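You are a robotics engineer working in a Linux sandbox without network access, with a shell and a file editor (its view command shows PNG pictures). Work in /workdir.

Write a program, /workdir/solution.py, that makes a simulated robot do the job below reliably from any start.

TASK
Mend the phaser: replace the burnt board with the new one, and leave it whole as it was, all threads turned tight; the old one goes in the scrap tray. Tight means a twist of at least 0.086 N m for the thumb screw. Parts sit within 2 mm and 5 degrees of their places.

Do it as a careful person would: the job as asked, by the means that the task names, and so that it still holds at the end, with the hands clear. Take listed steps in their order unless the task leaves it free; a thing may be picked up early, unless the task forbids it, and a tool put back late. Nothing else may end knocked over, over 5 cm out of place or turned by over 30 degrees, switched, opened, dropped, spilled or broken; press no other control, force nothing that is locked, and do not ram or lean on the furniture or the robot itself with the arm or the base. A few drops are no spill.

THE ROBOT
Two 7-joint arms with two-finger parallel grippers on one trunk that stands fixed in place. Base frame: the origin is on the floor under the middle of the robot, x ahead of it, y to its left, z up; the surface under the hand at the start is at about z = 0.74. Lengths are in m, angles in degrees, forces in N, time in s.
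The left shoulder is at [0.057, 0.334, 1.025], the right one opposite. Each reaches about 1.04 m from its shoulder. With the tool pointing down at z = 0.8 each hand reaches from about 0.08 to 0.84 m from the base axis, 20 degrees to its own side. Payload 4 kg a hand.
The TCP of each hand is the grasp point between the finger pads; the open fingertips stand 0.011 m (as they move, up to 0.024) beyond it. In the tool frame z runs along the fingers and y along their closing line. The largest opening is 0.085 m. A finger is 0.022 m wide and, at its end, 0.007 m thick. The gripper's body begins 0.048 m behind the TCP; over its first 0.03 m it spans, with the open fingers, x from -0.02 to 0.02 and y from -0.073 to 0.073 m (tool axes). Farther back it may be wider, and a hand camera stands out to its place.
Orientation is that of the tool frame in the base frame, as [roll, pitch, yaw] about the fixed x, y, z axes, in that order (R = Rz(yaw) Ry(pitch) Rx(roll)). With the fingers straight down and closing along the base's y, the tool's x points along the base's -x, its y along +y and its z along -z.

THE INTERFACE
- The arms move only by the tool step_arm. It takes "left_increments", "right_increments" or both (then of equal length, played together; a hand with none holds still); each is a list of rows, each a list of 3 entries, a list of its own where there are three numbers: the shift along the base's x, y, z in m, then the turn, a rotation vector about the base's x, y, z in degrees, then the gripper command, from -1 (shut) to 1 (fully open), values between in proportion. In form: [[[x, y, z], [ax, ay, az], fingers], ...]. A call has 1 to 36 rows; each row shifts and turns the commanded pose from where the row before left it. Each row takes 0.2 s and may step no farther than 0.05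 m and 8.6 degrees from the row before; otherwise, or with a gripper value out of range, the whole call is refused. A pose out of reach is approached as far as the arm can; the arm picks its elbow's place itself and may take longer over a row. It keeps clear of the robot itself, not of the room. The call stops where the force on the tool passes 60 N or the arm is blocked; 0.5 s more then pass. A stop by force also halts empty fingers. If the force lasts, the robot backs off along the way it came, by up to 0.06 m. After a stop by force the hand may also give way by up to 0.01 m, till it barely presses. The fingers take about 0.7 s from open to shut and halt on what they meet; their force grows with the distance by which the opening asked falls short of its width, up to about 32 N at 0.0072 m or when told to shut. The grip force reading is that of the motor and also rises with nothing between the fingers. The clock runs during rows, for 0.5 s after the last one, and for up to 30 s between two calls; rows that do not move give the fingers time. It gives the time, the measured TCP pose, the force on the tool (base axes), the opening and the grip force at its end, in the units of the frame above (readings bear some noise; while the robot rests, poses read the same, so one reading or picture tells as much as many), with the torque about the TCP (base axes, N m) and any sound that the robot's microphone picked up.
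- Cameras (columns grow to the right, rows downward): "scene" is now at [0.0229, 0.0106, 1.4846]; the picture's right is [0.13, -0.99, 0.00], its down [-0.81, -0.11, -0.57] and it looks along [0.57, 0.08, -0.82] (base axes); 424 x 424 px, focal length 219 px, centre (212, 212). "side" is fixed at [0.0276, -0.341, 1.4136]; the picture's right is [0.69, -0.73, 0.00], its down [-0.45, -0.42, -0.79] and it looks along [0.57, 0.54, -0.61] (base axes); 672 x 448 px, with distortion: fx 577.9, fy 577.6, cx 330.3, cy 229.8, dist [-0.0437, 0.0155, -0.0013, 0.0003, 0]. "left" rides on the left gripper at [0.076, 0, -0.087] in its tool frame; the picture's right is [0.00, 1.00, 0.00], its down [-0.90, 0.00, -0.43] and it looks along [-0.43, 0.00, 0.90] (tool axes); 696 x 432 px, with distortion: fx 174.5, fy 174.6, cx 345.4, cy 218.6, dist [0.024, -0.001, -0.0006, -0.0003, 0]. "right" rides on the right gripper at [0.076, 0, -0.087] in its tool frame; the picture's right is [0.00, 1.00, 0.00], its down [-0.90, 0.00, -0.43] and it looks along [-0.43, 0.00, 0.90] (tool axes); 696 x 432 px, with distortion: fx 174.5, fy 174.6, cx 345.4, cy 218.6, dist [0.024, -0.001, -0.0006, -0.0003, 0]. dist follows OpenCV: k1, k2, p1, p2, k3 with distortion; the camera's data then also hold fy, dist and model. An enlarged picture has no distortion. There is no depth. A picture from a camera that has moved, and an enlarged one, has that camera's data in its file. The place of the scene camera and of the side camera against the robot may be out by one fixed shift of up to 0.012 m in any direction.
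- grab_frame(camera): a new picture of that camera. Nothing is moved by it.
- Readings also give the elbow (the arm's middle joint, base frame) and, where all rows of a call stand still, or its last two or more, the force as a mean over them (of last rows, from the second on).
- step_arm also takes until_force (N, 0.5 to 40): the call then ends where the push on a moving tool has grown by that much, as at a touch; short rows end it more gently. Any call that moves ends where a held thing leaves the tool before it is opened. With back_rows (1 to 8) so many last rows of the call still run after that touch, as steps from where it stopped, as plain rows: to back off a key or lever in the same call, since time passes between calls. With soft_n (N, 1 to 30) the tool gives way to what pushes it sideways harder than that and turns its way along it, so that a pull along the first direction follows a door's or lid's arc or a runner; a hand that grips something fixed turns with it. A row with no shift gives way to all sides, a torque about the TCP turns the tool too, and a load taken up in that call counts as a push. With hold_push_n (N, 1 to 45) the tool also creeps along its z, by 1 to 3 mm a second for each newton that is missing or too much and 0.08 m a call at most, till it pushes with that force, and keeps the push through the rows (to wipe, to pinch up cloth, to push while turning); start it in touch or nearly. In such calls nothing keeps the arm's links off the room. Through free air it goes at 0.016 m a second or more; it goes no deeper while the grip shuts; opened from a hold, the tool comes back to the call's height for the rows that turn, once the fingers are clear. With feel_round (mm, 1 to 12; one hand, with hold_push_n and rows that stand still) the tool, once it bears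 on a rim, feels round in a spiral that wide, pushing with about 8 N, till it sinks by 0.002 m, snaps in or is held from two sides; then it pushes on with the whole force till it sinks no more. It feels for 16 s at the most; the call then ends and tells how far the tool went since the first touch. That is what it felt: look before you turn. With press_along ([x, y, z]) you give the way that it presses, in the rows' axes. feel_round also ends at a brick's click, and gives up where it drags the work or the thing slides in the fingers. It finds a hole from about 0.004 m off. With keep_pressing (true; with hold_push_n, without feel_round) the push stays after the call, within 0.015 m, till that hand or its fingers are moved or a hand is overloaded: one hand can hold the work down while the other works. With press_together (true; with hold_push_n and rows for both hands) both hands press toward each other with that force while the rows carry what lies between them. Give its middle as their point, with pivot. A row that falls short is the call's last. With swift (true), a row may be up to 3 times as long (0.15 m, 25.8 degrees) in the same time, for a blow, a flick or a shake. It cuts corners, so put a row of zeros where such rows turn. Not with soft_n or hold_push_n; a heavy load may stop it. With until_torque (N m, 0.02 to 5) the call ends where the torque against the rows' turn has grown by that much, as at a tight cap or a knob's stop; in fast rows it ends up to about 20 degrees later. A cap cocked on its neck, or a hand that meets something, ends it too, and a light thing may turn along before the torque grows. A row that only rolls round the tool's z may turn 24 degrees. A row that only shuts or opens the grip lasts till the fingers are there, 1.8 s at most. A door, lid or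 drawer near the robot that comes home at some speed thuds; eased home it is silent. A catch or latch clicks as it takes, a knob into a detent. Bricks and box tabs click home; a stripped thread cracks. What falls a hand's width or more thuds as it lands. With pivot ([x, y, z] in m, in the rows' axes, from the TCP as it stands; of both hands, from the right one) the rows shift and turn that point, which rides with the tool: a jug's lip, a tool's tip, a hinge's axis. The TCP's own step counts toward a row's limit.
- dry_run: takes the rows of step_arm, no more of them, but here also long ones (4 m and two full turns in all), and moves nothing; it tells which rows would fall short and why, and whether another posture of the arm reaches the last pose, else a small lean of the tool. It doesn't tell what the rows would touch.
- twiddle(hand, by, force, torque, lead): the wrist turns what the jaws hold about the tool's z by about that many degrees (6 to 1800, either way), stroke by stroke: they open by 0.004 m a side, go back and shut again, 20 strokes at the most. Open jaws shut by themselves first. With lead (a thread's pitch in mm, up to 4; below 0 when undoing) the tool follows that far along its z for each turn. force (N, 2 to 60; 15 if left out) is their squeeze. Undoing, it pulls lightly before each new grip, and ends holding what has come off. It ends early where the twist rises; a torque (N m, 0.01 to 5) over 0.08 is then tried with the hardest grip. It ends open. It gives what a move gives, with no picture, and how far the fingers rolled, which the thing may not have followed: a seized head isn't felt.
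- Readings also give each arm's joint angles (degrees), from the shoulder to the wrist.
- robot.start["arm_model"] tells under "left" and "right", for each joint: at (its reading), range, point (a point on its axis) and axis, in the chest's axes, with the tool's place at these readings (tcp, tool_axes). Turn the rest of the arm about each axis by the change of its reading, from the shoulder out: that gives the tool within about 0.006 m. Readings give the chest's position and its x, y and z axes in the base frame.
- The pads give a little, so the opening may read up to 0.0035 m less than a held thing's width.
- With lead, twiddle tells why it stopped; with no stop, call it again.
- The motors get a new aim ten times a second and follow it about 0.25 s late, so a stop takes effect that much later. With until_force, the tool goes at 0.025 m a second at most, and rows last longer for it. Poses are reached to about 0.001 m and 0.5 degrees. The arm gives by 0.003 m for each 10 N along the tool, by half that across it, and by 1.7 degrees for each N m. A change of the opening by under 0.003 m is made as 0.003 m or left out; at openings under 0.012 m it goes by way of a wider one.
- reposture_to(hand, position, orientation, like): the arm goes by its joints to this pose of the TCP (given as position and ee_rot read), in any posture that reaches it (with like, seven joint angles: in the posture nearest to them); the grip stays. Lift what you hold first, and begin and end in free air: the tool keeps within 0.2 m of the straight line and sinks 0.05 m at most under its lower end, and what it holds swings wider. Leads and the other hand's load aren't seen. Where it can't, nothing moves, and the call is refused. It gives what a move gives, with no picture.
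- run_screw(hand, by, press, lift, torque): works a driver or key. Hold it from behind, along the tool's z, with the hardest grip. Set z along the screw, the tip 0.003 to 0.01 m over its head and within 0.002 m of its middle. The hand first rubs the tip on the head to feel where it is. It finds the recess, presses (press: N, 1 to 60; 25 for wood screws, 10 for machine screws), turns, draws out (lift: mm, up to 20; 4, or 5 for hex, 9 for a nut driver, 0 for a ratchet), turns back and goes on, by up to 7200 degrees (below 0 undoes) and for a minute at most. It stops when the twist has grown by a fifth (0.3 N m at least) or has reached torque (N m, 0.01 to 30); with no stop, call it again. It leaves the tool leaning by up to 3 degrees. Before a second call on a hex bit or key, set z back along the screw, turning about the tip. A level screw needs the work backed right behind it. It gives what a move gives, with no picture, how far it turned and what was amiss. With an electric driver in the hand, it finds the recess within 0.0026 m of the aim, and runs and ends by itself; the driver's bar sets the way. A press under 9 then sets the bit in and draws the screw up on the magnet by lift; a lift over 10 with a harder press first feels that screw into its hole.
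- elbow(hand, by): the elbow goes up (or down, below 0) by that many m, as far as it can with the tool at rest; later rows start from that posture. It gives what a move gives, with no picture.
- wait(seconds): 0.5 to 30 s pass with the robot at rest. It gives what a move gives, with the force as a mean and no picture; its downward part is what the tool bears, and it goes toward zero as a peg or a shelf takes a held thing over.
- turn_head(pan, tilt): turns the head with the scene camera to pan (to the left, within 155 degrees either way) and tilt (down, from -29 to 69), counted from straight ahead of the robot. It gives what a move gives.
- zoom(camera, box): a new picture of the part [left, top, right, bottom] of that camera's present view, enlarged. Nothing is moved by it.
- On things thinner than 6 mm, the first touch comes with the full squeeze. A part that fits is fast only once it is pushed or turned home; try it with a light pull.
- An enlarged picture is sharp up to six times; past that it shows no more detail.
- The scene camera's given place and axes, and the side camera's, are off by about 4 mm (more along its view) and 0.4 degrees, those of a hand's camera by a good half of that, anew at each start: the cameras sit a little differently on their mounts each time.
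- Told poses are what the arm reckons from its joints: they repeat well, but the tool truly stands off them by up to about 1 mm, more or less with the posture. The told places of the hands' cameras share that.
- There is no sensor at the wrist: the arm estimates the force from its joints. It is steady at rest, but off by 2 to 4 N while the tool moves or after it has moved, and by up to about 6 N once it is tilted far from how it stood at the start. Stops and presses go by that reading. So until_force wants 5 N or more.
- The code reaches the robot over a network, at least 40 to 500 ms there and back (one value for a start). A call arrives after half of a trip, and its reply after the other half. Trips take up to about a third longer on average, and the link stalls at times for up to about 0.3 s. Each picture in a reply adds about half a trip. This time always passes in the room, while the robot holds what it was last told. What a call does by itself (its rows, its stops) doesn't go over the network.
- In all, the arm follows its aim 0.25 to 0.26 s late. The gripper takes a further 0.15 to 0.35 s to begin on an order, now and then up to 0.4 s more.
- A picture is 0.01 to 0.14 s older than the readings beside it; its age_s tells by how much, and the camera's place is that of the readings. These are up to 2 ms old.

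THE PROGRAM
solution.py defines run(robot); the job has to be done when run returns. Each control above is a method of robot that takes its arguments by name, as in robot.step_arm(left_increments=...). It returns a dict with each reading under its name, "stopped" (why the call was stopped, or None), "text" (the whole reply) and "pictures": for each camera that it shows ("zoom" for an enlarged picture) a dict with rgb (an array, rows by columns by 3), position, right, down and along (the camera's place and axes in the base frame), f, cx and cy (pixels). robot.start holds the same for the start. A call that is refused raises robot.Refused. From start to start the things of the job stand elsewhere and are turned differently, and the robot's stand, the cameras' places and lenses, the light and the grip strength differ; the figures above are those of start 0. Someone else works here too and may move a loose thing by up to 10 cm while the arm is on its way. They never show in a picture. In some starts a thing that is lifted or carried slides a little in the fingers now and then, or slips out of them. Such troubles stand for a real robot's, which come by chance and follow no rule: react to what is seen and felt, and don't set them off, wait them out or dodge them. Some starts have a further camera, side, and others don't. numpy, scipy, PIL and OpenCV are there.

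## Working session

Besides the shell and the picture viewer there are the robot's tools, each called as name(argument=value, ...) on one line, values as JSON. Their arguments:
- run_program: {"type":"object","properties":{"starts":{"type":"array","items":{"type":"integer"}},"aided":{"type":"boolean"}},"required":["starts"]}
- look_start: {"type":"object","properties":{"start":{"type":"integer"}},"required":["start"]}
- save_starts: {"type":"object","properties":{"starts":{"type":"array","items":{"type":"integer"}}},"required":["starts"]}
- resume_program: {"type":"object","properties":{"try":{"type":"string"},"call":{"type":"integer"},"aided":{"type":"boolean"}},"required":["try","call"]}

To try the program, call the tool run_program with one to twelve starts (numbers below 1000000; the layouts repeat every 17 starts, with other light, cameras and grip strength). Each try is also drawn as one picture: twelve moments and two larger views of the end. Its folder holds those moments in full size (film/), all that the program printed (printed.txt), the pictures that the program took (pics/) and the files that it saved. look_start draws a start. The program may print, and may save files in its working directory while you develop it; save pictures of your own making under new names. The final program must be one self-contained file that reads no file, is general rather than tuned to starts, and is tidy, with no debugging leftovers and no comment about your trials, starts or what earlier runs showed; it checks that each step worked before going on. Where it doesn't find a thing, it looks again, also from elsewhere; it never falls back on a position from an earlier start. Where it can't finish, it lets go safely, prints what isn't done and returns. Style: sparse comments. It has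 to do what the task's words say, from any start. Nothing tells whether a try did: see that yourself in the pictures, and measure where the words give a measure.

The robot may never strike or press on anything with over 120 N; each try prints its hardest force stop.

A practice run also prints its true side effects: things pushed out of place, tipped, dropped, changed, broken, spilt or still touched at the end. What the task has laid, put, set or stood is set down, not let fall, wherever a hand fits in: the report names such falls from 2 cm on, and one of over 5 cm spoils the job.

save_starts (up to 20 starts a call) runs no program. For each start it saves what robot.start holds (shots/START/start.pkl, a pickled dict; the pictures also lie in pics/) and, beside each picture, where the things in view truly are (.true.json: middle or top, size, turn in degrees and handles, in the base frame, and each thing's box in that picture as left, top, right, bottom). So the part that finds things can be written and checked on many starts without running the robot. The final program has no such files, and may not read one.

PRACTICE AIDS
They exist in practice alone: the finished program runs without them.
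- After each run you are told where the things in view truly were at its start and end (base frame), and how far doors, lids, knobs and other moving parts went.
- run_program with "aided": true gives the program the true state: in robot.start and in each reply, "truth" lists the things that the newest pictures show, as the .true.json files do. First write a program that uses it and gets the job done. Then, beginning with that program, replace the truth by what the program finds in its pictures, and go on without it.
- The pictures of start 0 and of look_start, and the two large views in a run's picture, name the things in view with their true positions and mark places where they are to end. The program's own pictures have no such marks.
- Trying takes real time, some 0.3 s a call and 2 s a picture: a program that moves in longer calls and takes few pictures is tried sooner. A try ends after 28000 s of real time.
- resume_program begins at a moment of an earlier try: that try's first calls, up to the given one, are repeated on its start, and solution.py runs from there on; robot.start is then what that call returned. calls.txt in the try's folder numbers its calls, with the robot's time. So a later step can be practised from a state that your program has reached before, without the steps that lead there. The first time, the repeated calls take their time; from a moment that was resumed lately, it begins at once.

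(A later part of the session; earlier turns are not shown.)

run_program(starts=[86,87,88,89,90,91,92,93,94,95,96,98])

```text
start 86: the program ran to its end; ended at 909 s after 356 calls; force stops 0; side effects: none; picture: runs/070_start86/film.png
truly, at the start (base frame, m): back plate middle [0.65, -0.06, 0.813], turned -90.0 degrees; new board middle [0.7, 0.105, 0.752], turned -19.0 degrees; thumb screw middle [0.65, -0.007, 0.813], turned -90.0 degrees; thumb screw middle [0.65, -0.112, 0.813], turned -90.0 degrees; scrap top [0.712, -0.243, 0.744], turned -90.0 degrees; phaser pedal middle [0.65, -0.06, 0.783], turned -90.0 degrees; screw block middle [0.605, -0.23, 0.749], turned -90.0 degrees; bone top nut middle [0.615, 0.351, 0.753], turned 0.0 degrees; pole piece middle [0.632, -0.346, 0.759], turned -90.0 degrees; bush nut middle [0.595, 0.399, 0.752], turned -39.0 degrees
truly, at the end (base frame, m): back plate middle [0.649, -0.059, 0.813], turned -91.0 degrees; new board middle [0.65, -0.045, 0.792], turned -90.0 degrees; thumb screw middle [0.649, -0.007, 0.813], turned 66.0 degrees; thumb screw middle [0.649, -0.112, 0.813], turned 36.0 degrees; burnt board middle [0.71, -0.243, 0.756], turned -90.0 degrees; scrap top [0.712, -0.243, 0.744], turned -90.0 degrees; ukulele neck middle [0.51, 0.548, 0.767], turned -90.0 degrees; neck stand middle [0.51, 0.532, 0.748], turned -90.0 degrees; bush nut middle [0.595, 0.399, 0.752], turned -39.0 degrees; bush nut middle [0.595, 0.441, 0.752], turned -56.0 degrees; bone top nut middle [0.615, 0.351, 0.753], turned 0.0 degrees; pole piece middle [0.632, -0.346, 0.759], turned -90.0 degrees; pole piece middle [0.632, -0.378, 0.759], turned -90.0 degrees; bush nut middle [0.595, 0.483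, 0.752], turned -73.0 degrees; pole piece middle [0.632, -0.41, 0.759], turned -90.0 degrees; bush washer middle [0.633, 0.399, 0.757], turned -90.0 degrees
ran through at 909 s

start 87: the program ran to its end; ended at 98 s after 54 calls; force stops 0; side effects: none; picture: runs/070_start87/film.png
truly, at the start (base frame, m): back plate middle [0.55, -0.06, 0.813], turned -90.0 degrees; new board middle [0.309, 0.004, 0.752], turned -45.0 degrees; thumb screw middle [0.55, -0.007, 0.813], turned -90.0 degrees; thumb screw middle [0.55, -0.112, 0.813], turned -90.0 degrees; scrap top [0.612, -0.243, 0.744], turned -90.0 degrees; bone top nut middle [0.515, 0.351, 0.753], turned 0.0 degrees; phaser pedal middle [0.55, -0.06, 0.783], turned -90.0 degrees; pole piece middle [0.532, -0.346, 0.759], turned -90.0 degrees; pole piece middle [0.532, -0.378, 0.759], turned -90.0 degrees; screw block middle [0.505, -0.23, 0.749], turned -90.0 degrees; pole piece middle [0.568, -0.346, 0.759], turned -90.0 degrees; bush washer middle [0.533, 0.399, 0.757], turned -90.0 degrees; bush nut middle [0.495, 0.399, 0.752], turned -39.0 degrees; pole piece middle [0.532, -0.41, 0.759], turned -90.0 degrees; pole piece middle [0.568, -0.378, 0.759], turned -90.0 degrees; pole piece middle [0.568, -0.41, 0.759], turned -90.0 degrees
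truly, at the end (base frame, m): back plate middle [0.55, -0.06, 0.813], turned -90.0 degrees; new board middle [0.309, 0.004, 0.752], turned -45.0 degrees; thumb screw middle [0.55, -0.007, 0.813], turned -90.0 degrees; thumb screw middle [0.55, -0.112, 0.813], turned -90.0 degrees; scrap top [0.612, -0.243, 0.744], turned -90.0 degrees; bush nut middle [0.495, 0.399, 0.752], turned -39.0 degrees; bone top nut middle [0.515, 0.351, 0.753], turned 0.0 degrees; bush nut middle [0.495, 0.441, 0.752], turned -56.0 degrees; pole piece middle [0.532, -0.346, 0.759], turned -90.0 degrees; pole piece middle [0.532, -0.378, 0.759], turned -90.0 degrees; ukulele neck middle [0.41, 0.548, 0.767], turned -90.0 degrees; pole piece middle [0.532, -0.41, 0.759], turned -90.0 degrees; bush washer middle [0.533, 0.399, 0.757], turned -90.0 degrees; pole piece middle [0.532, -0.442, 0.759], turned -90.0 degrees; bush nut middle [0.495, 0.483, 0.752], turned -73.0 degrees; bush washer middle [0.533, 0.441, 0.757], turned -90.0 degrees
Stopped: the pedal can't be made out. Not done: finding the parts, undoing the right screw, undoing the left screw, taking the plate off, scrapping the burnt board, fitting the new board, putting the plate on, tightening the left screw, tightening the right screw.
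ran through at 97 s

start 88: the program ran to its end; ended at 1026 s after 360 calls; force stops 0; side effects: none; picture: runs/070_start88/film.png
truly, at the start (base frame, m): back plate middle [0.6, -0.01, 0.813], turned -90.0 degrees; new board middle [0.663, 0.225, 0.752], turned -143.0 degrees; thumb screw middle [0.6, 0.043, 0.813], turned -90.0 degrees; thumb screw middle [0.6, -0.062, 0.813], turned -90.0 degrees; scrap top [0.662, -0.193, 0.744], turned -90.0 degrees; bone top nut middle [0.565, 0.401, 0.753], turned 0.0 degrees; bush nut middle [0.545, 0.449, 0.752], turned -39.0 degrees; bush washer middle [0.583, 0.449, 0.757], turned -90.0 degrees; phaser pedal middle [0.6, -0.01, 0.783], turned -90.0 degrees; screw block middle [0.555, -0.18, 0.749], turned -90.0 degrees; bush nut middle [0.545, 0.491, 0.752], turned -56.0 degrees; bush washer middle [0.583, 0.491, 0.757], turned -90.0 degrees; pole piece middle [0.582, -0.296, 0.759], turned -90.0 degrees; fittings board middle [0.565, 0.485, 0.748], turned -90.0 degrees; pole piece middle [0.582, -0.328, 0.759], turned -90.0 degrees; pole piece middle [0.618, -0.296, 0.759], turned -90.0 degrees
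truly, at the end (base frame, m): back plate middle [0.6, -0.01, 0.813], turned -90.0 degrees; new board middle [0.6, 0.004, 0.792], turned -90.0 degrees; thumb screw middle [0.599, 0.043, 0.813], turned 50.0 degrees; thumb screw middle [0.6, -0.062, 0.813], turned 43.0 degrees; burnt board middle [0.661, -0.193, 0.756], turned -90.0 degrees; scrap top [0.662, -0.193, 0.744], turned -90.0 degrees; bush nut middle [0.545, 0.449, 0.752], turned -39.0 degrees; bone top nut middle [0.565, 0.401, 0.753], turned 0.0 degrees; pole piece middle [0.582, -0.36, 0.759], turned -90.0 degrees; pole piece middle [0.582, -0.328, 0.759], turned -90.0 degrees; pole piece middle [0.582, -0.392, 0.759], turned -90.0 degrees; pole piece middle [0.582, -0.296, 0.759], turned -90.0 degrees; bush nut middle [0.545, 0.491, 0.752], turned -56.0 degrees; ukulele neck middle [0.46, 0.598, 0.767], turned -90.0 degrees; bush washer middle [0.583, 0.449, 0.757], turned -90.0 degrees; pole block middle [0.6, -0.344, 0.748], turned -90.0 degrees
ran through at 1026 s

start 89: the program ran to its end; ended at 933 s after 370 calls; force stops 0; side effects: none; picture: runs/070_start89/film.png
truly, at the start (base frame, m): back plate middle [0.7, -0.06, 0.813], turned -90.0 degrees; new board middle [0.589, 0.098, 0.752], turned 140.0 degrees; thumb screw middle [0.7, -0.007, 0.813], turned -90.0 degrees; thumb screw middle [0.7, -0.112, 0.813], turned -90.0 degrees; scrap top [0.762, -0.243, 0.744], turned -90.0 degrees; screw block middle [0.655, -0.23, 0.749], turned -90.0 degrees; pole piece middle [0.682, -0.346, 0.759], turned -90.0 degrees; pole piece middle [0.682, -0.378, 0.759], turned -90.0 degrees; pole piece middle [0.682, -0.41, 0.759], turned -90.0 degrees; pole piece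 middle [0.718, -0.346, 0.759], turned -90.0 degrees; pole piece middle [0.682, -0.442, 0.759], turned -90.0 degrees; pole piece middle [0.718, -0.378, 0.759], turned -90.0 degrees; pole block middle [0.7, -0.394, 0.748], turned -90.0 degrees; pole piece middle [0.718, -0.41, 0.759], turned -90.0 degrees; pole piece middle [0.718, -0.442, 0.759], turned -90.0 degrees; phaser pedal middle [0.7, -0.06, 0.783], turned -90.0 degrees
truly, at the end (base frame, m): back plate middle [0.7, -0.06, 0.813], turned -90.0 degrees; new board middle [0.7, -0.046, 0.792], turned -90.0 degrees; thumb screw middle [0.699, -0.007, 0.813], turned 52.0 degrees; thumb screw middle [0.7, -0.112, 0.813], turned 36.0 degrees; burnt board middle [0.76, -0.243, 0.756], turned -90.0 degrees; scrap top [0.762, -0.243, 0.744], turned -90.0 degrees; ukulele neck middle [0.56, 0.548, 0.767], turned -90.0 degrees; neck stand middle [0.56, 0.532, 0.748], turned -90.0 degrees; bush nut middle [0.645, 0.399, 0.752], turned -39.0 degrees; bush nut middle [0.645, 0.441, 0.752], turned -56.0 degrees; bone top nut middle [0.665, 0.351, 0.753], turned 0.0 degrees; bush nut middle [0.645, 0.483, 0.752], turned -73.0 degrees; pole piece middle [0.682, -0.346, 0.759], turned -90.0 degrees; pole piece middle [0.682, -0.378, 0.759], turned -90.0 degrees; pole piece middle [0.682, -0.41, 0.759], turned -90.0 degrees; bush washer middle [0.683, 0.399, 0.757], turned -90.0 degrees
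ran through at 933 s

start 90: the program ran to its end; ended at 1060 s after 392 calls; force stops 0; side effects: none; picture: runs/070_start90/film.png
truly, at the start (base frame, m): back plate middle [0.55, -0.01, 0.813], turned -90.0 degrees; new board middle [0.44, 0.178, 0.752], turned -11.0 degrees; thumb screw middle [0.55, 0.043, 0.813], turned -90.0 degrees; thumb screw middle [0.55, -0.062, 0.813], turned -90.0 degrees; scrap top [0.612, -0.193, 0.744], turned -90.0 degrees; screw block middle [0.505, -0.18, 0.749], turned -90.0 degrees; phaser pedal middle [0.55, -0.01, 0.783], turned -90.0 degrees; pole piece middle [0.532, -0.296, 0.759], turned -90.0 degrees; pole piece middle [0.568, -0.296, 0.759], turned -90.0 degrees; pole piece middle [0.532, -0.328, 0.759], turned -90.0 degrees; scrap tray middle [0.612, -0.193, 0.751], turned -90.0 degrees; pole piece middle [0.568, -0.328, 0.759], turned -90.0 degrees; pole piece middle [0.532, -0.36, 0.759], turned -90.0 degrees; bone top nut middle [0.515, 0.401, 0.753], turned 0.0 degrees; pole block middle [0.55, -0.344, 0.748], turned -90.0 degrees; pole piece middle [0.568, -0.36, 0.759], turned -90.0 degrees
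truly, at the end (base frame, m): back plate middle [0.549, -0.009, 0.813], turned -90.0 degrees; new board middle [0.55, 0.004, 0.792], turned -90.0 degrees; thumb screw middle [0.549, 0.043, 0.813], turned 69.0 degrees; thumb screw middle [0.55, -0.062, 0.813], turned 56.0 degrees; burnt board middle [0.608, -0.193, 0.756], turned -90.0 degrees; scrap top [0.612, -0.193, 0.744], turned -90.0 degrees; bone top nut middle [0.515, 0.401, 0.753], turned 0.0 degrees; pole piece middle [0.532, -0.36, 0.759], turned -90.0 degrees; bush nut middle [0.495, 0.449, 0.752], turned -39.0 degrees; pole piece middle [0.532, -0.328, 0.759], turned -90.0 degrees; pole piece middle [0.532, -0.392, 0.759], turned -90.0 degrees; pole piece middle [0.532, -0.296, 0.759], turned -90.0 degrees; bush washer middle [0.533, 0.449, 0.757], turned -90.0 degrees; bush nut middle [0.495, 0.491, 0.752], turned -56.0 degrees; pole piece middle [0.568, -0.36, 0.759], turned -90.0 degrees; pole block middle [0.55, -0.344, 0.748], turned -90.0 degrees
ran through at 1060 s

start 91: the program ran to its end; ended at 929 s after 366 calls; force stops 0; side effects: none; picture: runs/070_start91/film.png
truly, at the start (base frame, m): back plate middle [0.65, 0.04, 0.813], turned -90.0 degrees; new board middle [0.488, 0.09, 0.752], turned 104.0 degrees; thumb screw middle [0.65, 0.093, 0.813], turned -90.0 degrees; thumb screw middle [0.65, -0.013, 0.813], turned -90.0 degrees; scrap top [0.712, -0.143, 0.744], turned -90.0 degrees; pole piece middle [0.632, -0.246, 0.759], turned -90.0 degrees; screw block middle [0.605, -0.13, 0.749], turned -90.0 degrees; pole piece middle [0.632, -0.278, 0.759], turned -90.0 degrees; pole piece middle [0.668, -0.246, 0.759], turned -90.0 degrees; pole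 piece middle [0.632, -0.31, 0.759], turned -90.0 degrees; pole piece middle [0.668, -0.278, 0.759], turned -90.0 degrees; pole piece middle [0.632, -0.342, 0.759], turned -90.0 degrees; pole block middle [0.65, -0.294, 0.748], turned -90.0 degrees; pole piece middle [0.668, -0.31, 0.759], turned -90.0 degrees; phaser pedal middle [0.65, 0.04, 0.783], turned -90.0 degrees; pole piece middle [0.668, -0.342, 0.759], turned -90.0 degrees
truly, at the end (base frame, m): back plate middle [0.65, 0.041, 0.813], turned -90.0 degrees; new board middle [0.65, 0.054, 0.792], turned -90.0 degrees; thumb screw middle [0.649, 0.093, 0.813], turned 140.0 degrees; thumb screw middle [0.65, -0.012, 0.813], turned 34.0 degrees; burnt board middle [0.711, -0.143, 0.756], turned -91.0 degrees; scrap top [0.713, -0.143, 0.744], turned -90.0 degrees; pole piece middle [0.632, -0.342, 0.759], turned -90.0 degrees; pole piece middle [0.632, -0.31, 0.759], turned -90.0 degrees; bone top nut middle [0.615, 0.451, 0.753], turned 0.0 degrees; bush nut middle [0.595, 0.499, 0.752], turned -39.0 degrees; pole piece middle [0.632, -0.278, 0.759], turned -90.0 degrees; pole piece middle [0.632, -0.246, 0.759], turned -90.0 degrees; bush nut middle [0.595, 0.541, 0.752], turned -56.0 degrees; pole piece middle [0.668, -0.342, 0.759], turned -90.0 degrees; bush washer middle [0.633, 0.499, 0.757], turned -90.0 degrees; pole block middle [0.65, -0.294, 0.748], turned -90.0 degrees
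ran through at 929 s

start 92: the program ran to its end; ended at 921 s after 343 calls; force stops 0; side effects: none; picture: runs/070_start92/film.png
truly, at the start (base frame, m): back plate middle [0.55, -0.01, 0.813], turned -90.0 degrees; new board middle [0.391, 0.035, 0.752], turned 162.0 degrees; thumb screw middle [0.55, 0.043, 0.813], turned -90.0 degrees; thumb screw middle [0.55, -0.063, 0.813], turned -90.0 degrees; scrap top [0.612, -0.193, 0.744], turned -90.0 degrees; screw block middle [0.505, -0.18, 0.749], turned -90.0 degrees; phaser pedal middle [0.55, -0.01, 0.783], turned -90.0 degrees; pole piece middle [0.532, -0.296, 0.759], turned -90.0 degrees; pole piece middle [0.568, -0.296, 0.759], turned -90.0 degrees; pole piece middle [0.532, -0.328, 0.759], turned -90.0 degrees; scrap tray middle [0.612, -0.193, 0.751], turned -90.0 degrees; pole piece middle [0.568, -0.328, 0.759], turned -90.0 degrees; pole piece middle [0.532, -0.36, 0.759], turned -90.0 degrees; pole block middle [0.55, -0.344, 0.748], turned -90.0 degrees; pole piece middle [0.568, -0.36, 0.759], turned -90.0 degrees; pole piece middle [0.532, -0.392, 0.759], turned -90.0 degrees
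truly, at the end (base frame, m): back plate middle [0.55, -0.009, 0.813], turned -90.0 degrees; new board middle [0.55, 0.004, 0.792], turned -90.0 degrees; thumb screw middle [0.549, 0.043, 0.813], turned 66.0 degrees; thumb screw middle [0.55, -0.062, 0.813], turned 36.0 degrees; burnt board middle [0.611, -0.193, 0.756], turned -90.0 degrees; scrap top [0.612, -0.193, 0.744], turned -90.0 degrees; bone top nut middle [0.515, 0.401, 0.753], turned 0.0 degrees; pole piece middle [0.532, -0.36, 0.759], turned -90.0 degrees; bush nut middle [0.495, 0.449, 0.752], turned -39.0 degrees; pole piece middle [0.532, -0.392, 0.759], turned -90.0 degrees; pole piece middle [0.532, -0.328, 0.759], turned -90.0 degrees; pole piece middle [0.532, -0.296, 0.759], turned -90.0 degrees; bush washer middle [0.533, 0.449, 0.757], turned -90.0 degrees; bush nut middle [0.495, 0.491, 0.752], turned -56.0 degrees; pole piece middle [0.568, -0.36, 0.759], turned -90.0 degrees; pole block middle [0.55, -0.344, 0.748], turned -90.0 degrees
ran through at 921 s

start 93: the program ran to its end; ended at 949 s after 360 calls; force stops 0; side effects: none; picture: runs/070_start93/film.png
truly, at the start (base frame, m): back plate middle [0.55, -0.11, 0.813], turned -90.0 degrees; new board middle [0.425, -0.056, 0.752], turned 94.0 degrees; thumb screw middle [0.55, -0.057, 0.813], turned -90.0 degrees; thumb screw middle [0.55, -0.162, 0.813], turned -90.0 degrees; scrap top [0.612, -0.293, 0.744], turned -90.0 degrees; pole piece middle [0.532, -0.396, 0.759], turned -90.0 degrees; pole piece middle [0.532, -0.428, 0.759], turned -90.0 degrees; pole piece middle [0.568, -0.396, 0.759], turned -90.0 degrees; pole piece middle [0.568, -0.428, 0.759], turned -90.0 degrees; pole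 piece middle [0.532, -0.46, 0.759], turned -90.0 degrees; pole piece middle [0.568, -0.46, 0.759], turned -90.0 degrees; pole block middle [0.55, -0.444, 0.748], turned -90.0 degrees; screw block middle [0.505, -0.28, 0.749], turned -90.0 degrees; pole piece middle [0.532, -0.492, 0.759], turned -90.0 degrees; pole piece middle [0.568, -0.492, 0.759], turned -90.0 degrees; maple spacer middle [0.636, -0.448, 0.754], turned -90.0 degrees
truly, at the end (base frame, m): back plate middle [0.549, -0.11, 0.813], turned -90.0 degrees; new board middle [0.55, -0.096, 0.792], turned -90.0 degrees; thumb screw middle [0.549, -0.057, 0.813], turned 40.0 degrees; thumb screw middle [0.55, -0.162, 0.813], turned 35.0 degrees; burnt board middle [0.61, -0.293, 0.756], turned -90.0 degrees; scrap top [0.612, -0.293, 0.744], turned -90.0 degrees; ukulele neck middle [0.41, 0.498, 0.767], turned -90.0 degrees; bush nut middle [0.495, 0.349, 0.752], turned -39.0 degrees; bush nut middle [0.495, 0.391, 0.752], turned -56.0 degrees; neck stand middle [0.41, 0.482, 0.748], turned -90.0 degrees; bush nut middle [0.495, 0.433, 0.752], turned -73.0 degrees; pole piece middle [0.532, -0.396, 0.759], turned -90.0 degrees; bone top nut middle [0.515, 0.301, 0.753], turned 0.0 degrees; bush washer middle [0.533, 0.349, 0.757], turned -90.0 degrees; bush washer middle [0.533, 0.391, 0.757], turned -90.0 degrees; screw block middle [0.505, -0.28, 0.749], turned -90.0 degrees
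ran through at 949 s

start 94: the program ran to its end; ended at 996 s after 360 calls; force stops 0; side effects: none; picture: runs/070_start94/film.png
truly, at the start (base frame, m): back plate middle [0.7, -0.11, 0.813], turned -90.0 degrees; new board middle [0.602, 0.044, 0.752], turned 147.0 degrees; thumb screw middle [0.7, -0.057, 0.813], turned -90.0 degrees; thumb screw middle [0.7, -0.162, 0.813], turned -90.0 degrees; scrap top [0.762, -0.293, 0.744], turned -90.0 degrees; screw block middle [0.655, -0.28, 0.749], turned -90.0 degrees; pole piece middle [0.682, -0.396, 0.759], turned -90.0 degrees; phaser pedal middle [0.7, -0.11, 0.783], turned -90.0 degrees; pole piece middle [0.682, -0.428, 0.759], turned -90.0 degrees; pole piece middle [0.682, -0.46, 0.759], turned -90.0 degrees; pole piece middle [0.718, -0.396, 0.759], turned -90.0 degrees; bone top nut middle [0.665, 0.301, 0.753], turned 0.0 degrees; pole piece middle [0.718, -0.428, 0.759], turned -90.0 degrees; pole piece middle [0.682, -0.492, 0.759], turned -90.0 degrees; pole block middle [0.7, -0.444, 0.748], turned -90.0 degrees; pole piece middle [0.718, -0.46, 0.759], turned -90.0 degrees
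truly, at the end (base frame, m): back plate middle [0.699, -0.11, 0.813], turned -90.0 degrees; new board middle [0.7, -0.096, 0.792], turned -90.0 degrees; thumb screw middle [0.699, -0.057, 0.813], turned 62.0 degrees; thumb screw middle [0.7, -0.162, 0.813], turned 47.0 degrees; burnt board middle [0.759, -0.293, 0.756], turned -90.0 degrees; scrap top [0.762, -0.293, 0.744], turned -90.0 degrees; ukulele neck middle [0.56, 0.498, 0.767], turned -90.0 degrees; neck stand middle [0.56, 0.482, 0.748], turned -90.0 degrees; bush nut middle [0.645, 0.349, 0.752], turned -39.0 degrees; bush nut middle [0.645, 0.391, 0.752], turned -56.0 degrees; bush nut middle [0.645, 0.433, 0.752], turned -73.0 degrees; bush nut middle [0.645, 0.475, 0.752], turned -90.0 degrees; bone top nut middle [0.665, 0.301, 0.753], turned 0.0 degrees; screw block middle [0.655, -0.279, 0.749], turned -90.0 degrees; fittings board middle [0.665, 0.385, 0.748], turned -90.0 degrees; pole piece middle [0.682, -0.396, 0.759], turned -90.0 degrees
ran through at 996 s

start 95: the program ran to its end; ended at 1008 s after 376 calls; force stops 0; side effects: none; picture: runs/070_start95/film.png
truly, at the start (base frame, m): back plate middle [0.7, -0.06, 0.813], turned -90.0 degrees; new board middle [0.716, 0.142, 0.752], turned -166.0 degrees; thumb screw middle [0.7, -0.007, 0.813], turned -90.0 degrees; thumb screw middle [0.7, -0.112, 0.813], turned -90.0 degrees; scrap top [0.762, -0.243, 0.744], turned -90.0 degrees; screw block middle [0.655, -0.23, 0.749], turned -90.0 degrees; phaser pedal middle [0.7, -0.06, 0.783], turned -90.0 degrees
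truly, at the end (base frame, m): back plate middle [0.7, -0.061, 0.813], turned -90.0 degrees; new board middle [0.699, -0.046, 0.792], turned -90.0 degrees; thumb screw middle [0.699, -0.008, 0.813], turned 61.0 degrees; thumb screw middle [0.7, -0.113, 0.813], turned 35.0 degrees; burnt board middle [0.759, -0.243, 0.756], turned -90.0 degrees; scrap top [0.763, -0.243, 0.744], turned -90.0 degrees; ukulele neck middle [0.56, 0.548, 0.767], turned -90.0 degrees; neck stand middle [0.56, 0.532, 0.748], turned -90.0 degrees; bush nut middle [0.645, 0.399, 0.752], turned -39.0 degrees; bush nut middle [0.645, 0.441, 0.752], turned -56.0 degrees; bone top nut middle [0.665, 0.351, 0.753], turned 0.0 degrees; bush nut middle [0.645, 0.483, 0.752], turned -73.0 degrees; pole piece middle [0.682, -0.346, 0.759], turned -90.0 degrees; pole piece middle [0.682, -0.378, 0.759], turned -90.0 degrees; pole piece middle [0.682, -0.41, 0.759], turned -90.0 degrees; bush washer middle [0.683, 0.399, 0.757], turned -90.0 degrees
ran through at 1008 s

start 96: the program ran to its end; ended at 917 s after 363 calls; force stops 0; side effects: none; picture: runs/070_start96/film.png
truly, at the start (base frame, m): back plate middle [0.55, -0.06, 0.813], turned -90.0 degrees; new board middle [0.363, 0.048, 0.752], turned -108.0 degrees; thumb screw middle [0.55, -0.007, 0.813], turned -90.0 degrees; thumb screw middle [0.55, -0.112, 0.813], turned -90.0 degrees; scrap top [0.612, -0.243, 0.744], turned -90.0 degrees; pole piece middle [0.532, -0.346, 0.759], turned -90.0 degrees; pole piece middle [0.532, -0.378, 0.759], turned -90.0 degrees; screw block middle [0.505, -0.23, 0.749], turned -90.0 degrees; pole piece middle [0.568, -0.346, 0.759], turned -90.0 degrees; pole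 piece middle [0.532, -0.41, 0.759], turned -90.0 degrees; pole piece middle [0.568, -0.378, 0.759], turned -90.0 degrees; phaser pedal middle [0.55, -0.06, 0.783], turned -90.0 degrees; pole piece middle [0.568, -0.41, 0.759], turned -90.0 degrees; pole block middle [0.55, -0.394, 0.748], turned -90.0 degrees; pole piece middle [0.532, -0.442, 0.759], turned -90.0 degrees; pole piece middle [0.568, -0.442, 0.759], turned -90.0 degrees
truly, at the end (base frame, m): back plate middle [0.55, -0.06, 0.813], turned -89.0 degrees; new board middle [0.55, -0.045, 0.792], turned -89.0 degrees; thumb screw middle [0.549, -0.007, 0.813], turned 57.0 degrees; thumb screw middle [0.55, -0.112, 0.813], turned 29.0 degrees; burnt board middle [0.611, -0.242, 0.756], turned -90.0 degrees; scrap top [0.612, -0.243, 0.744], turned -90.0 degrees; bush nut middle [0.495, 0.399, 0.752], turned -39.0 degrees; bone top nut middle [0.515, 0.351, 0.753], turned 0.0 degrees; bush nut middle [0.495, 0.441, 0.752], turned -56.0 degrees; pole piece middle [0.532, -0.346, 0.759], turned -90.0 degrees; pole piece middle [0.532, -0.378, 0.759], turned -90.0 degrees; ukulele neck middle [0.41, 0.548, 0.767], turned -90.0 degrees; pole piece middle [0.532, -0.41, 0.759], turned -90.0 degrees; bush washer middle [0.533, 0.399, 0.757], turned -90.0 degrees; pole piece middle [0.532, -0.442, 0.759], turned -90.0 degrees; bush nut middle [0.495, 0.483, 0.752], turned -73.0 degrees
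ran through at 917 s

start 98: the program ran to its end; ended at 486 s after 201 calls; force stops 0; side effects: none; picture: runs/070_start98/film.png
truly, at the start (base frame, m): back plate middle [0.65, 0.09, 0.813], turned -90.0 degrees; new board middle [0.506, 0.11, 0.752], turned -31.0 degrees; thumb screw middle [0.65, 0.143, 0.813], turned -90.0 degrees; thumb screw middle [0.65, 0.037, 0.813], turned -90.0 degrees; scrap top [0.712, -0.093, 0.744], turned -90.0 degrees; pole piece middle [0.632, -0.196, 0.759], turned -90.0 degrees; pole piece middle [0.632, -0.228, 0.759], turned -90.0 degrees; pole piece middle [0.632, -0.26, 0.759], turned -90.0 degrees; screw block middle [0.605, -0.08, 0.749], turned -90.0 degrees; pole piece middle [0.668, -0.196, 0.759], turned -90.0 degrees; pole piece middle [0.668, -0.228, 0.759], turned -90.0 degrees; pole piece middle [0.632, -0.292, 0.759], turned -90.0 degrees; pole block middle [0.65, -0.244, 0.748], turned -90.0 degrees; pole piece middle [0.668, -0.26, 0.759], turned -90.0 degrees; pole piece middle [0.668, -0.292, 0.759], turned -90.0 degrees; bone top nut middle [0.615, 0.501, 0.753], turned 0.0 degrees
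truly, at the end (base frame, m): back plate middle [0.65, 0.09, 0.813], turned -90.0 degrees; new board middle [0.506, 0.11, 0.752], turned -31.0 degrees; thumb screw middle [0.598, -0.054, 0.769], turned 165.0 degrees; thumb screw middle [0.604, -0.102, 0.759], turned 91.0 degrees; scrap top [0.712, -0.093, 0.744], turned -90.0 degrees; pole piece middle [0.632, -0.292, 0.759], turned -90.0 degrees; pole piece middle [0.632, -0.26, 0.759], turned -90.0 degrees; bone top nut middle [0.615, 0.501, 0.753], turned 0.0 degrees; pole piece middle [0.632, -0.228, 0.759], turned -90.0 degrees; bush nut middle [0.595, 0.549, 0.752], turned -39.0 degrees; pole piece middle [0.668, -0.292, 0.759], turned -90.0 degrees; pole piece middle [0.632, -0.196, 0.759], turned -90.0 degrees; pole block middle [0.65, -0.244, 0.748], turned -90.0 degrees; pole piece middle [0.668, -0.26, 0.759], turned -90.0 degrees; bush washer middle [0.633, 0.549, 0.757], turned -90.0 degrees; pole piece middle [0.668, -0.228, 0.759], turned -90.0 degrees
Stopped: a thumb screw doesn't go into the block. Not done: undoing the left screw, taking the plate off, scrapping the burnt board, fitting the new board, putting the plate on, tightening the left screw, tightening the right screw.
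ran through at 486 s
```

```bash
cd /workdir; python dev/dg.py 070
```

```text
070_start86 probes 0.4 -0.4 -0.7 -0.8 (0.5) -0.3 -0.7 -0.5 | s2 slid [2.1, 0.0, 0.0, 0.0]
070_start87 probes 0.5 | s0    91 #51  <run_path>.Stuck: the pedal can't be made out
070_start88 probes -0.8 0.1 -0.6 -0.7 (0.3) -0.1 -0.4 -0.4 | s3 LOST in set_down (back plate <458.6 -11.8 753.2 y-0.2>); s3 retrieve; s3 again
070_start89 probes 0.5 0.3 -0.8 -0.8 (-0.2) 0.1 -0.2 -0.4 | s2 slid [-1.3, -0.1, 0.0, 0.0]; s5 pick x0 False; s5 again
070_start90 probes 0.4 0.3 -1.0 -1.1 (0.3) -0.2 -0.8 -0.8 | s5 slid [0.9, 0.8, 0.0, 7.6]; s5 check_grip x0 False; s5 put_back; s5 LOST in set_down (new board <459.7 148.4 805.8 y65.7>); s5 retrieve; s5 again
070_start91 probes 0.0 0.5 -1.3 -1.0 (0.1) -0.0 -0.4 -0.7 | s6 pick x0 False; s6 again
070_start92 probes 0.4 0.3 -0.9 -1.0 (0.2) -0.4 -0.5 -0.7 | 
070_start93 probes 0.4 0.5 -1.0 -1.0 (0.3) -0.1 -0.5 -0.5 | s0 home r [39, 29, 72, 86, -28, 85, -146] UNTWISTED [-78, 25, -99, 104, 25, 81, 154]
070_start94 probes 0.9 0.3 -1.0 -1.0 (0.2) -0.1 -0.7 -0.6 | 
070_start95 probes 1.6 0.4 -0.8 -0.9 (0.3) -0.1 -0.5 -0.4 | s6 pick x0 False; s6 again; s6 find; s6 slid [0.1, -1.4, -0.4, -0.3]
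070_start96 probes 0.6 1.0 -1.0 -0.9 (0.5) -0.2 -0.5 -0.9 | s5 plug_in x2 True
070_start98 probes -0.0 0.5 | s0 home l [36, 30, 64, 81, -27, 85, -153] UNTWISTED [-78, 26, -100, 104, 25, 81, 154]; s2 slid [-1.9, 0.9, 0.0, 0.0]; s2 insert x2 False; s2 insert x2 False; s2 insert x9 False; s2   475 #195  <run_path>.Stuck: a thumb screw doesn't go into the block
```

```bash
cd /workdir; ls runs | tail -30; cat runs/070_start87/printed.txt | head -60; ls runs/070_start87 runs/070_start87/pics | head -60
```

```text
062_start68
063_start68
064_start68
065_start68
066_start74
066_start75
066_start76
066_start77
066_start78
066_start79
066_start80
066_start81
066_start82
066_start83
066_start84
066_start85
067_start81
069_start81
070_start86
070_start87
070_start88
070_start89
070_start90
070_start91
070_start92
070_start93
070_start94
070_start95
070_start96
070_start98
Stopped: the pedal can't be made out. Not done: finding the parts, undoing the right screw, undoing the left screw, taking the plate off, scrapping the burnt board, fitting the new board, putting the plate on, tightening the left screw, tightening the right screw.
ran through at 97 s
runs/070_start87:
calls.txt
film
film.png
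log.txt
pics
pics.pkl
printed.txt
saved.pkl
solution.py
v000.png
v001.png
v002.png
v003.png
v004.png
v005.png
v006.png
v007.png
v008.png
v009.png
v010.png
v011.png
v012.png

runs/070_start87/pics:
000_left.json
000_left.png
000_right.json
000_right.png
000_scene.json
000_scene.png
000_side.json
000_side.png
002_right.json
002_right.png
004_left.json
004_left.png
009_scene.json
009_scene.png
010_zoom.json
010_zoom.png
012_scene.json
012_scene.png
013_zoom.json
013_zoom.png
018_zoom.json
018_zoom.png
021_zoom.json
021_zoom.png
023_zoom.json
023_zoom.png
038_zoom.json
038_zoom.png
040_zoom.json
040_zoom.png
045_zoom.json
045_zoom.png
048_zoom.json
048_zoom.png
053_zoom.json
```

```bash
cd /workdir; wc -l src/*.py; cat src/a_head.py src/b_see.py
```

```text
   62 src/a_head.py
  214 src/b_see.py
  181 src/b_things.py
  197 src/c_hand.py
  607 src/d_job.py
 1261 total
"""Mend the phaser: open it, swap the burnt board for the new one, close it and tighten both thumb screws."""
from collections import namedtuple
from contextlib import suppress
from itertools import product

import cv2
import numpy as np
from scipy.optimize import least_squares
from scipy.spatial.transform import Rotation as Rot

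TABLE = 0.74
UP = np.array([0.0, 0.0, 1.0])
DOWN = Rot.from_euler('xyz', [180, 0, 180], degrees=True)
TIP = 0.024     # from the TCP out to the fingertips
WRIST = 0.3335  # from the fingertips back to the wrist's centre
CAMERA = np.array([0.0757, 0, -0.0872 - TIP])  # from the fingertips, in tool axes
REACH = 0.726   # from the shoulder to the wrist's centre, with the elbow still bent
POSTURE = np.array([-70, 25, -90, 105, 25, 85, 155])  # joint angles at rest, with the elbow up and out


class Stuck(Exception):
    """The job can't go on."""


class Lost(Exception):
    """A thing has left the fingers or isn't where it was put. Carries the thing and its last pose."""


class Pose(namedtuple('Pose', 'xy z yaw')):
    """Where a thing stands. At yaw 0 its long side runs along y."""

    def point(self, x=0.0, y=0.0, z=0.0):
        return at(self.xy + turned(self.yaw) @ [x, y], self.z + z)

    def moved(self, x=0.0, y=0.0, z=0.0):
        return Pose(self.point(x, y)[:2], self.z + z, self.yaw)


def turned(yaw):
    c, s = np.cos(np.radians(yaw)), np.sin(np.radians(yaw))
    return np.array([[c, -s], [s, c]])


def wrap(angle, period=360.0):
    return (angle + period / 2) % period - period / 2


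def bearing(vector):
    return float(np.degrees(np.arctan2(vector[1], vector[0])))


def at(xy, z):
    return np.array([xy[0], xy[1], z])


def apart(a, b):
    return float(np.linalg.norm(np.asarray(a)[:2] - np.asarray(b)[:2]))


def attitude(yaw, lean=(0, 0)):
    """The tool pointing down, turned by yaw, then leant by a level rotation vector."""
    return Rot.from_rotvec([lean[0], lean[1], 0], degrees=True) * Rot.from_euler('z', yaw, degrees=True) * DOWN


class View:
    """One picture with its camera."""

    def __init__(self, picture, shift=(0, 0, 0), tool=None):
        self.rgb = picture['rgb']
        self.position = np.array(picture['position'], float) + shift
        self.axes = np.array([picture['right'], picture['down'], picture['along']], float)
        self.focal = np.array([picture['f'], picture.get('fy', picture['f'])], float)
        self.centre = np.array([picture['cx'], picture['cy']], float)
        self.dist = picture.get('dist')
        self.tool = tool
        self.logs = np.log(cv2.GaussianBlur(self.rgb.astype(np.float32), (0, 0), 0.8) + 12)
        tints = (self.logs - self.logs[..., 1:2])[::4, ::4].reshape(-1, 3)
        greys = tints[np.abs(tints).max(1) < 0.2]
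        if len(greys) > 0.05 * len(tints):
            self.logs -= np.median(greys, axis=0)

    def project(self, points):
        local = (np.asarray(points) - self.position) @ self.axes.T
        xy = local[..., :2] / np.maximum(local[..., 2:], 1e-3)
        if self.dist is not None:
            r2 = np.minimum((xy ** 2).sum(-1, keepdims=True), 9)
            xy = xy * (1 + self.dist[0] * r2 + self.dist[1] * r2 ** 2)
        return xy * self.focal + self.centre

    def sample(self, points):
        """The logarithms of red, green and blue where a grid of points is seen."""
        pixels = (self.project(points) - 0.5).astype(np.float32)
        return cv2.remap(self.logs, pixels, None, cv2.INTER_LINEAR, borderMode=cv2.BORDER_REPLICATE)

    def shows(self, points):
        """Which points lie in the picture and aren't behind the camera's own fingers."""
        pixels = self.project(points)
        seen = ((pixels > 2) & (pixels < np.array(self.rgb.shape[1::-1]) - 2)).all(-1)
        if self.tool:
            position, rot, width = self.tool
            eye, ray = rot.inv().apply(self.position - position), (points - self.position) @ rot.as_matrix()
            for back, low, high in ((0.012, 0.0255, 0.009), (0.014, 0.016, 0.021), (0.021, -0.012, 0.04)):
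                for side in (-1, 1):
                    corners = np.array([[-back, side * (width / 2 - 0.001), -0.05], [back, side * (width / 2 + high), low]])
                    first, second = (corners[0] - eye) / (ray + 1e-9), (corners[1] - eye) / (ray + 1e-9)
                    seen &= np.minimum(first, second).max(-1) > np.minimum(np.maximum(first, second).min(-1), 1)
        return seen

    def box(self, point, half):
        """The part of the picture that shows this much to either side of a point."""
        height, width = self.rgb.shape[:2]
        u, v = self.project(point)
        across = half * self.focal[0] / ((point - self.position) @ self.axes[2])
        across = int(np.clip(across, width / 12, width / 2 - 1))
        tall = int(round(across * height / width))
        u, v = int(np.clip(u, across, width - across)), int(np.clip(v, tall, height - tall))
        return [u - across, v - tall, u + across, v + tall]


Blob = namedtuple('Blob', 'xy long short yaw fill')


class Plan:
    """A view laid flat on a level plane, with its colours sorted."""

    def __init__(self, view, xy, half, z, cell):
        self.cell, self.origin = cell, np.asarray(xy)[:2] - half
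        steps = np.arange(int(2 * half / cell) + 1) * cell
        self.grid = np.dstack([*np.meshgrid(self.origin[0] + steps, self.origin[1] + steps), np.full((len(steps),) * 2, z)])
        self.logs, self.seen = view.sample(self.grid), view.shows(self.grid)
        red, green, blue = self.logs.transpose(2, 0, 1)
        self.warm, self.yellow, self.light = red - green, green - blue, self.logs.max(-1)
        self.red = self.seen & (self.warm > 0.37) & (self.yellow < 0.3 * self.warm)
        self.orange = self.seen & (self.warm > 0.37) & ~self.red
        self.wood = self.seen & (self.warm > 0.1) & (self.warm < 0.37) & (self.yellow > 0.2)
        self.green = self.seen & (self.warm < -0.17) & (self.yellow > 0.12)
        self.olive = self.seen & (np.abs(self.warm) < 0.12) & (self.yellow > 0.17)

    def dark(self, size, by=0.5):
        """Patches narrower than a size that are darker than what lies round them."""
        kernel = np.ones((int(size / self.cell) | 1,) * 2, np.uint8)
        return self.seen & (cv2.morphologyEx(self.light, cv2.MORPH_BLACKHAT, kernel) > by)

    def blobs(self, mask, tidy=0.002):
        size = max(1, int(round(tidy / self.cell))) | 1
        mask = cv2.morphologyEx(mask.astype(np.uint8), cv2.MORPH_OPEN, np.ones((size, size), np.uint8))
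        found = []
        for outline in cv2.findContours(mask, cv2.RETR_LIST, cv2.CHAIN_APPROX_SIMPLE)[0]:
            area = -cv2.contourArea(outline, True)
            if area > 3:
                middle, (a, b), angle = cv2.minAreaRect(outline)
                found.append(Blob(self.origin + np.array(middle) * self.cell, (max(a, b) + 1) * self.cell,
                                  (min(a, b) + 1) * self.cell, wrap(angle + 90 * (a > b), 180), area / (a * b)))
        return found

    def share(self, mask, xy, inner, outer):
        """How much of a ring round a point lies in a mask."""
        distance = np.linalg.norm(self.grid[..., :2] - xy, axis=-1)
        ring = self.seen & (distance >= inner) & (distance <= outer)
        return mask[ring].mean() if ring.any() else 0.0


# An outline is a table of edge points: x, y, z, the outward normal's x and y, and a flag:
# 1 if the edge only shows when it faces the camera, -1 if only when it faces away.
def rectangle(width, length, z, facing=0, corner=0.0015, y=0.0, step=0.002):
    points = []
    for side in (-1, 1):
        points += [[side * width / 2, y + t, z, side, 0, facing] for t in np.arange(corner - length / 2, length / 2 - corner + 1e-6, step)]
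        points += [[t, y + side * length / 2, z, 0, side, facing] for t in np.arange(corner - width / 2, width / 2 - corner + 1e-6, step)]
    return np.array(points)


def slab(width, length, thickness, **shape):
    """The silhouette of a flat thing: its far edges at the top, its near ones at the bottom."""
    return np.vstack([rectangle(width, length, 0, -1, **shape), rectangle(width, length, -thickness, 1, **shape)])


def circle(radius, z, count=32):
    angle = np.arange(count) * 2 * np.pi / count
    return np.array([[radius * c, radius * s, z, c, s, 0] for c, s in zip(np.cos(angle), np.sin(angle))])


def pair(outline, y):
    return [outline + [0, side * y, 0, 0, 0, 0] for side in (-1, 1)]


def placed(outline, pose):
    turn = turned(pose.yaw)
    points = np.c_[outline[:, :2] @ turn.T + pose.xy, outline[:, 2] + pose.z]
    return points, np.c_[outline[:, 3:5] @ turn.T, np.zeros(len(outline))]


def edges(view, outline, pose, span):
    """The usable points of an outline, offsets across it, and the contrast at each offset."""
    points, normals = placed(outline, pose)
    usable = view.shows(points) & (outline[:, 5] * ((view.position - points) * normals).sum(1) >= 0)
    if usable.sum() < 8:
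        return None
    points, normals = points[usable], normals[usable]
    step = 0.5 * np.median(np.linalg.norm(points - view.position, axis=1)) / view.focal[0]
    offsets = np.arange(-int(span / step) - 4, int(span / step) + 5) * step
    grid = points[:, None] + offsets[:, None] * normals[:, None]
    along = 3 * step * np.cross(normals, UP)[:, None]
    logs = sum(view.sample(grid + k * along) for k in (-1, 0, 1)) / 3
    return usable, offsets[3:-3], np.linalg.norm(logs[:, 6:] - logs[:, :-6], axis=-1)


def align(view, outline, pose, span, swing, rise):
    """The pose near a guess at which an outline meets the most contrast, and that contrast."""
    sight = view.position - pose.point()
    found = edges(view, outline, pose, span + (np.radians(swing) + rise / sight[2]) * np.abs(outline[:, :2]).max())
    if found is None:
        return pose, 0.0
    usable, offsets, contrast = found
    contrast = cv2.blur(np.tanh(contrast / 0.4), (3, 1))
    points, normals = placed(outline[usable], pose)
    arms = points - pose.point()
    effects = np.c_[normals[:, :2], np.radians(np.cross(arms, normals)[:, 2]), (arms * normals).sum(1) / sight[2]]
    swings = 2 * int(np.radians(swing) * np.abs(outline[:, :2]).max() / 0.0005) + 3
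    ranges = [np.linspace(-limit, limit, count if limit else 1) for limit, count in ((span, 17), (span, 17), (swing, swings), (rise, 9))]
    tries = np.array(np.meshgrid(*ranges)).reshape(4, -1).T
    index = np.clip(np.round((tries @ effects.T - offsets[0]) / (offsets[1] - offsets[0])).astype(int), 0, len(offsets) - 1)
    scores = contrast[np.arange(len(points)), index].sum(1)
    x, y, turn, up = tries[scores.argmax()]
    return Pose(pose.xy + [x, y] + up * sight[:2] / sight[2], pose.z + up, pose.yaw + turn), scores.max()


def edge_points(view, outline, pose, span):
    """The points of an outline that show an edge close by, the rays to those edges, and how many were usable."""
    found = edges(view, outline, pose, span)
    if found is None:
        return outline[:0], np.zeros((0, 3)), len(outline)
    usable, offsets, contrast = found
    index = (contrast * (1 - 0.5 * (offsets / span) ** 2)).argmax(1).clip(1, len(offsets) - 2)
    before, peak, after = (contrast[np.arange(len(index)), index + k] for k in (-1, 0, 1))
    sharp = (peak > 0.07) & (peak >= before) & (peak >= after)
    offset = offsets[index] + (offsets[1] - offsets[0]) * (after - before) / (2 * np.maximum(2 * peak - before - after, 1e-6))
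    points, normals = placed(outline[usable], pose)
    return outline[usable][sharp], (points + offset[:, None] * normals - view.position)[sharp], usable.sum()


def misses(points, rays, eye, pose):
    """How far outside an outline's points the rays pass."""
    spots, normals = placed(points, pose)
    return ((eye + rays * ((spots[:, 2] - eye[2]) / rays[:, 2])[:, None] - spots) * normals).sum(1)


def fit(view, outline, pose, span=0.0024, swing=2.0, rise=0.0):
    """Fit an outline to a view. Gives the pose and the share of the outline that was seen in its place."""
    pose = align(view, outline, pose, span, swing, rise)[0]
    for window in (0.0012, 0.0007, 0.0005):
        points, rays, count = edge_points(view, outline, pose, window)
        if len(points) < 8:
            return pose, 0.0

        def varied(v):
            return Pose(pose.xy + v[:2] / 1000, pose.z + bool(rise) * v[2] / 1000, pose.yaw + bool(swing) * v[3])

        result = least_squares(lambda v: np.r_[1000 * misses(points, rays, view.position, varied(v)), 0.05 * v],
                               np.zeros(4), loss='cauchy', f_scale=0.2)
        pose = varied(result.x)
    return pose, (np.abs(result.fun[:-4]) < 0.35).sum() / count


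def camera_error(views, outline, poses, z):
    """How far a hand's camera sits off its told place, in tool axes, from views of one thing at several rolls."""
    found = [edge_points(view, outline, pose, 0.0006) for view, pose in zip(views, poses)]
    xy, yaw = np.mean([pose.xy for pose in poses], axis=0), poses[0].yaw

    def residuals(v):
        return 1000 * np.concatenate([
            misses(points, rays, view.position + view.tool[1].apply(v[:3] / 1000), Pose(xy + v[3:5] / 1000, z, yaw + turn))
            for view, (points, rays, _), turn in zip(views, found, v[5:])])

    rough = least_squares(residuals, np.zeros(5 + len(views)))
    return least_squares(residuals, rough.x, loss='cauchy', f_scale=0.2).x[:3] / 1000
```

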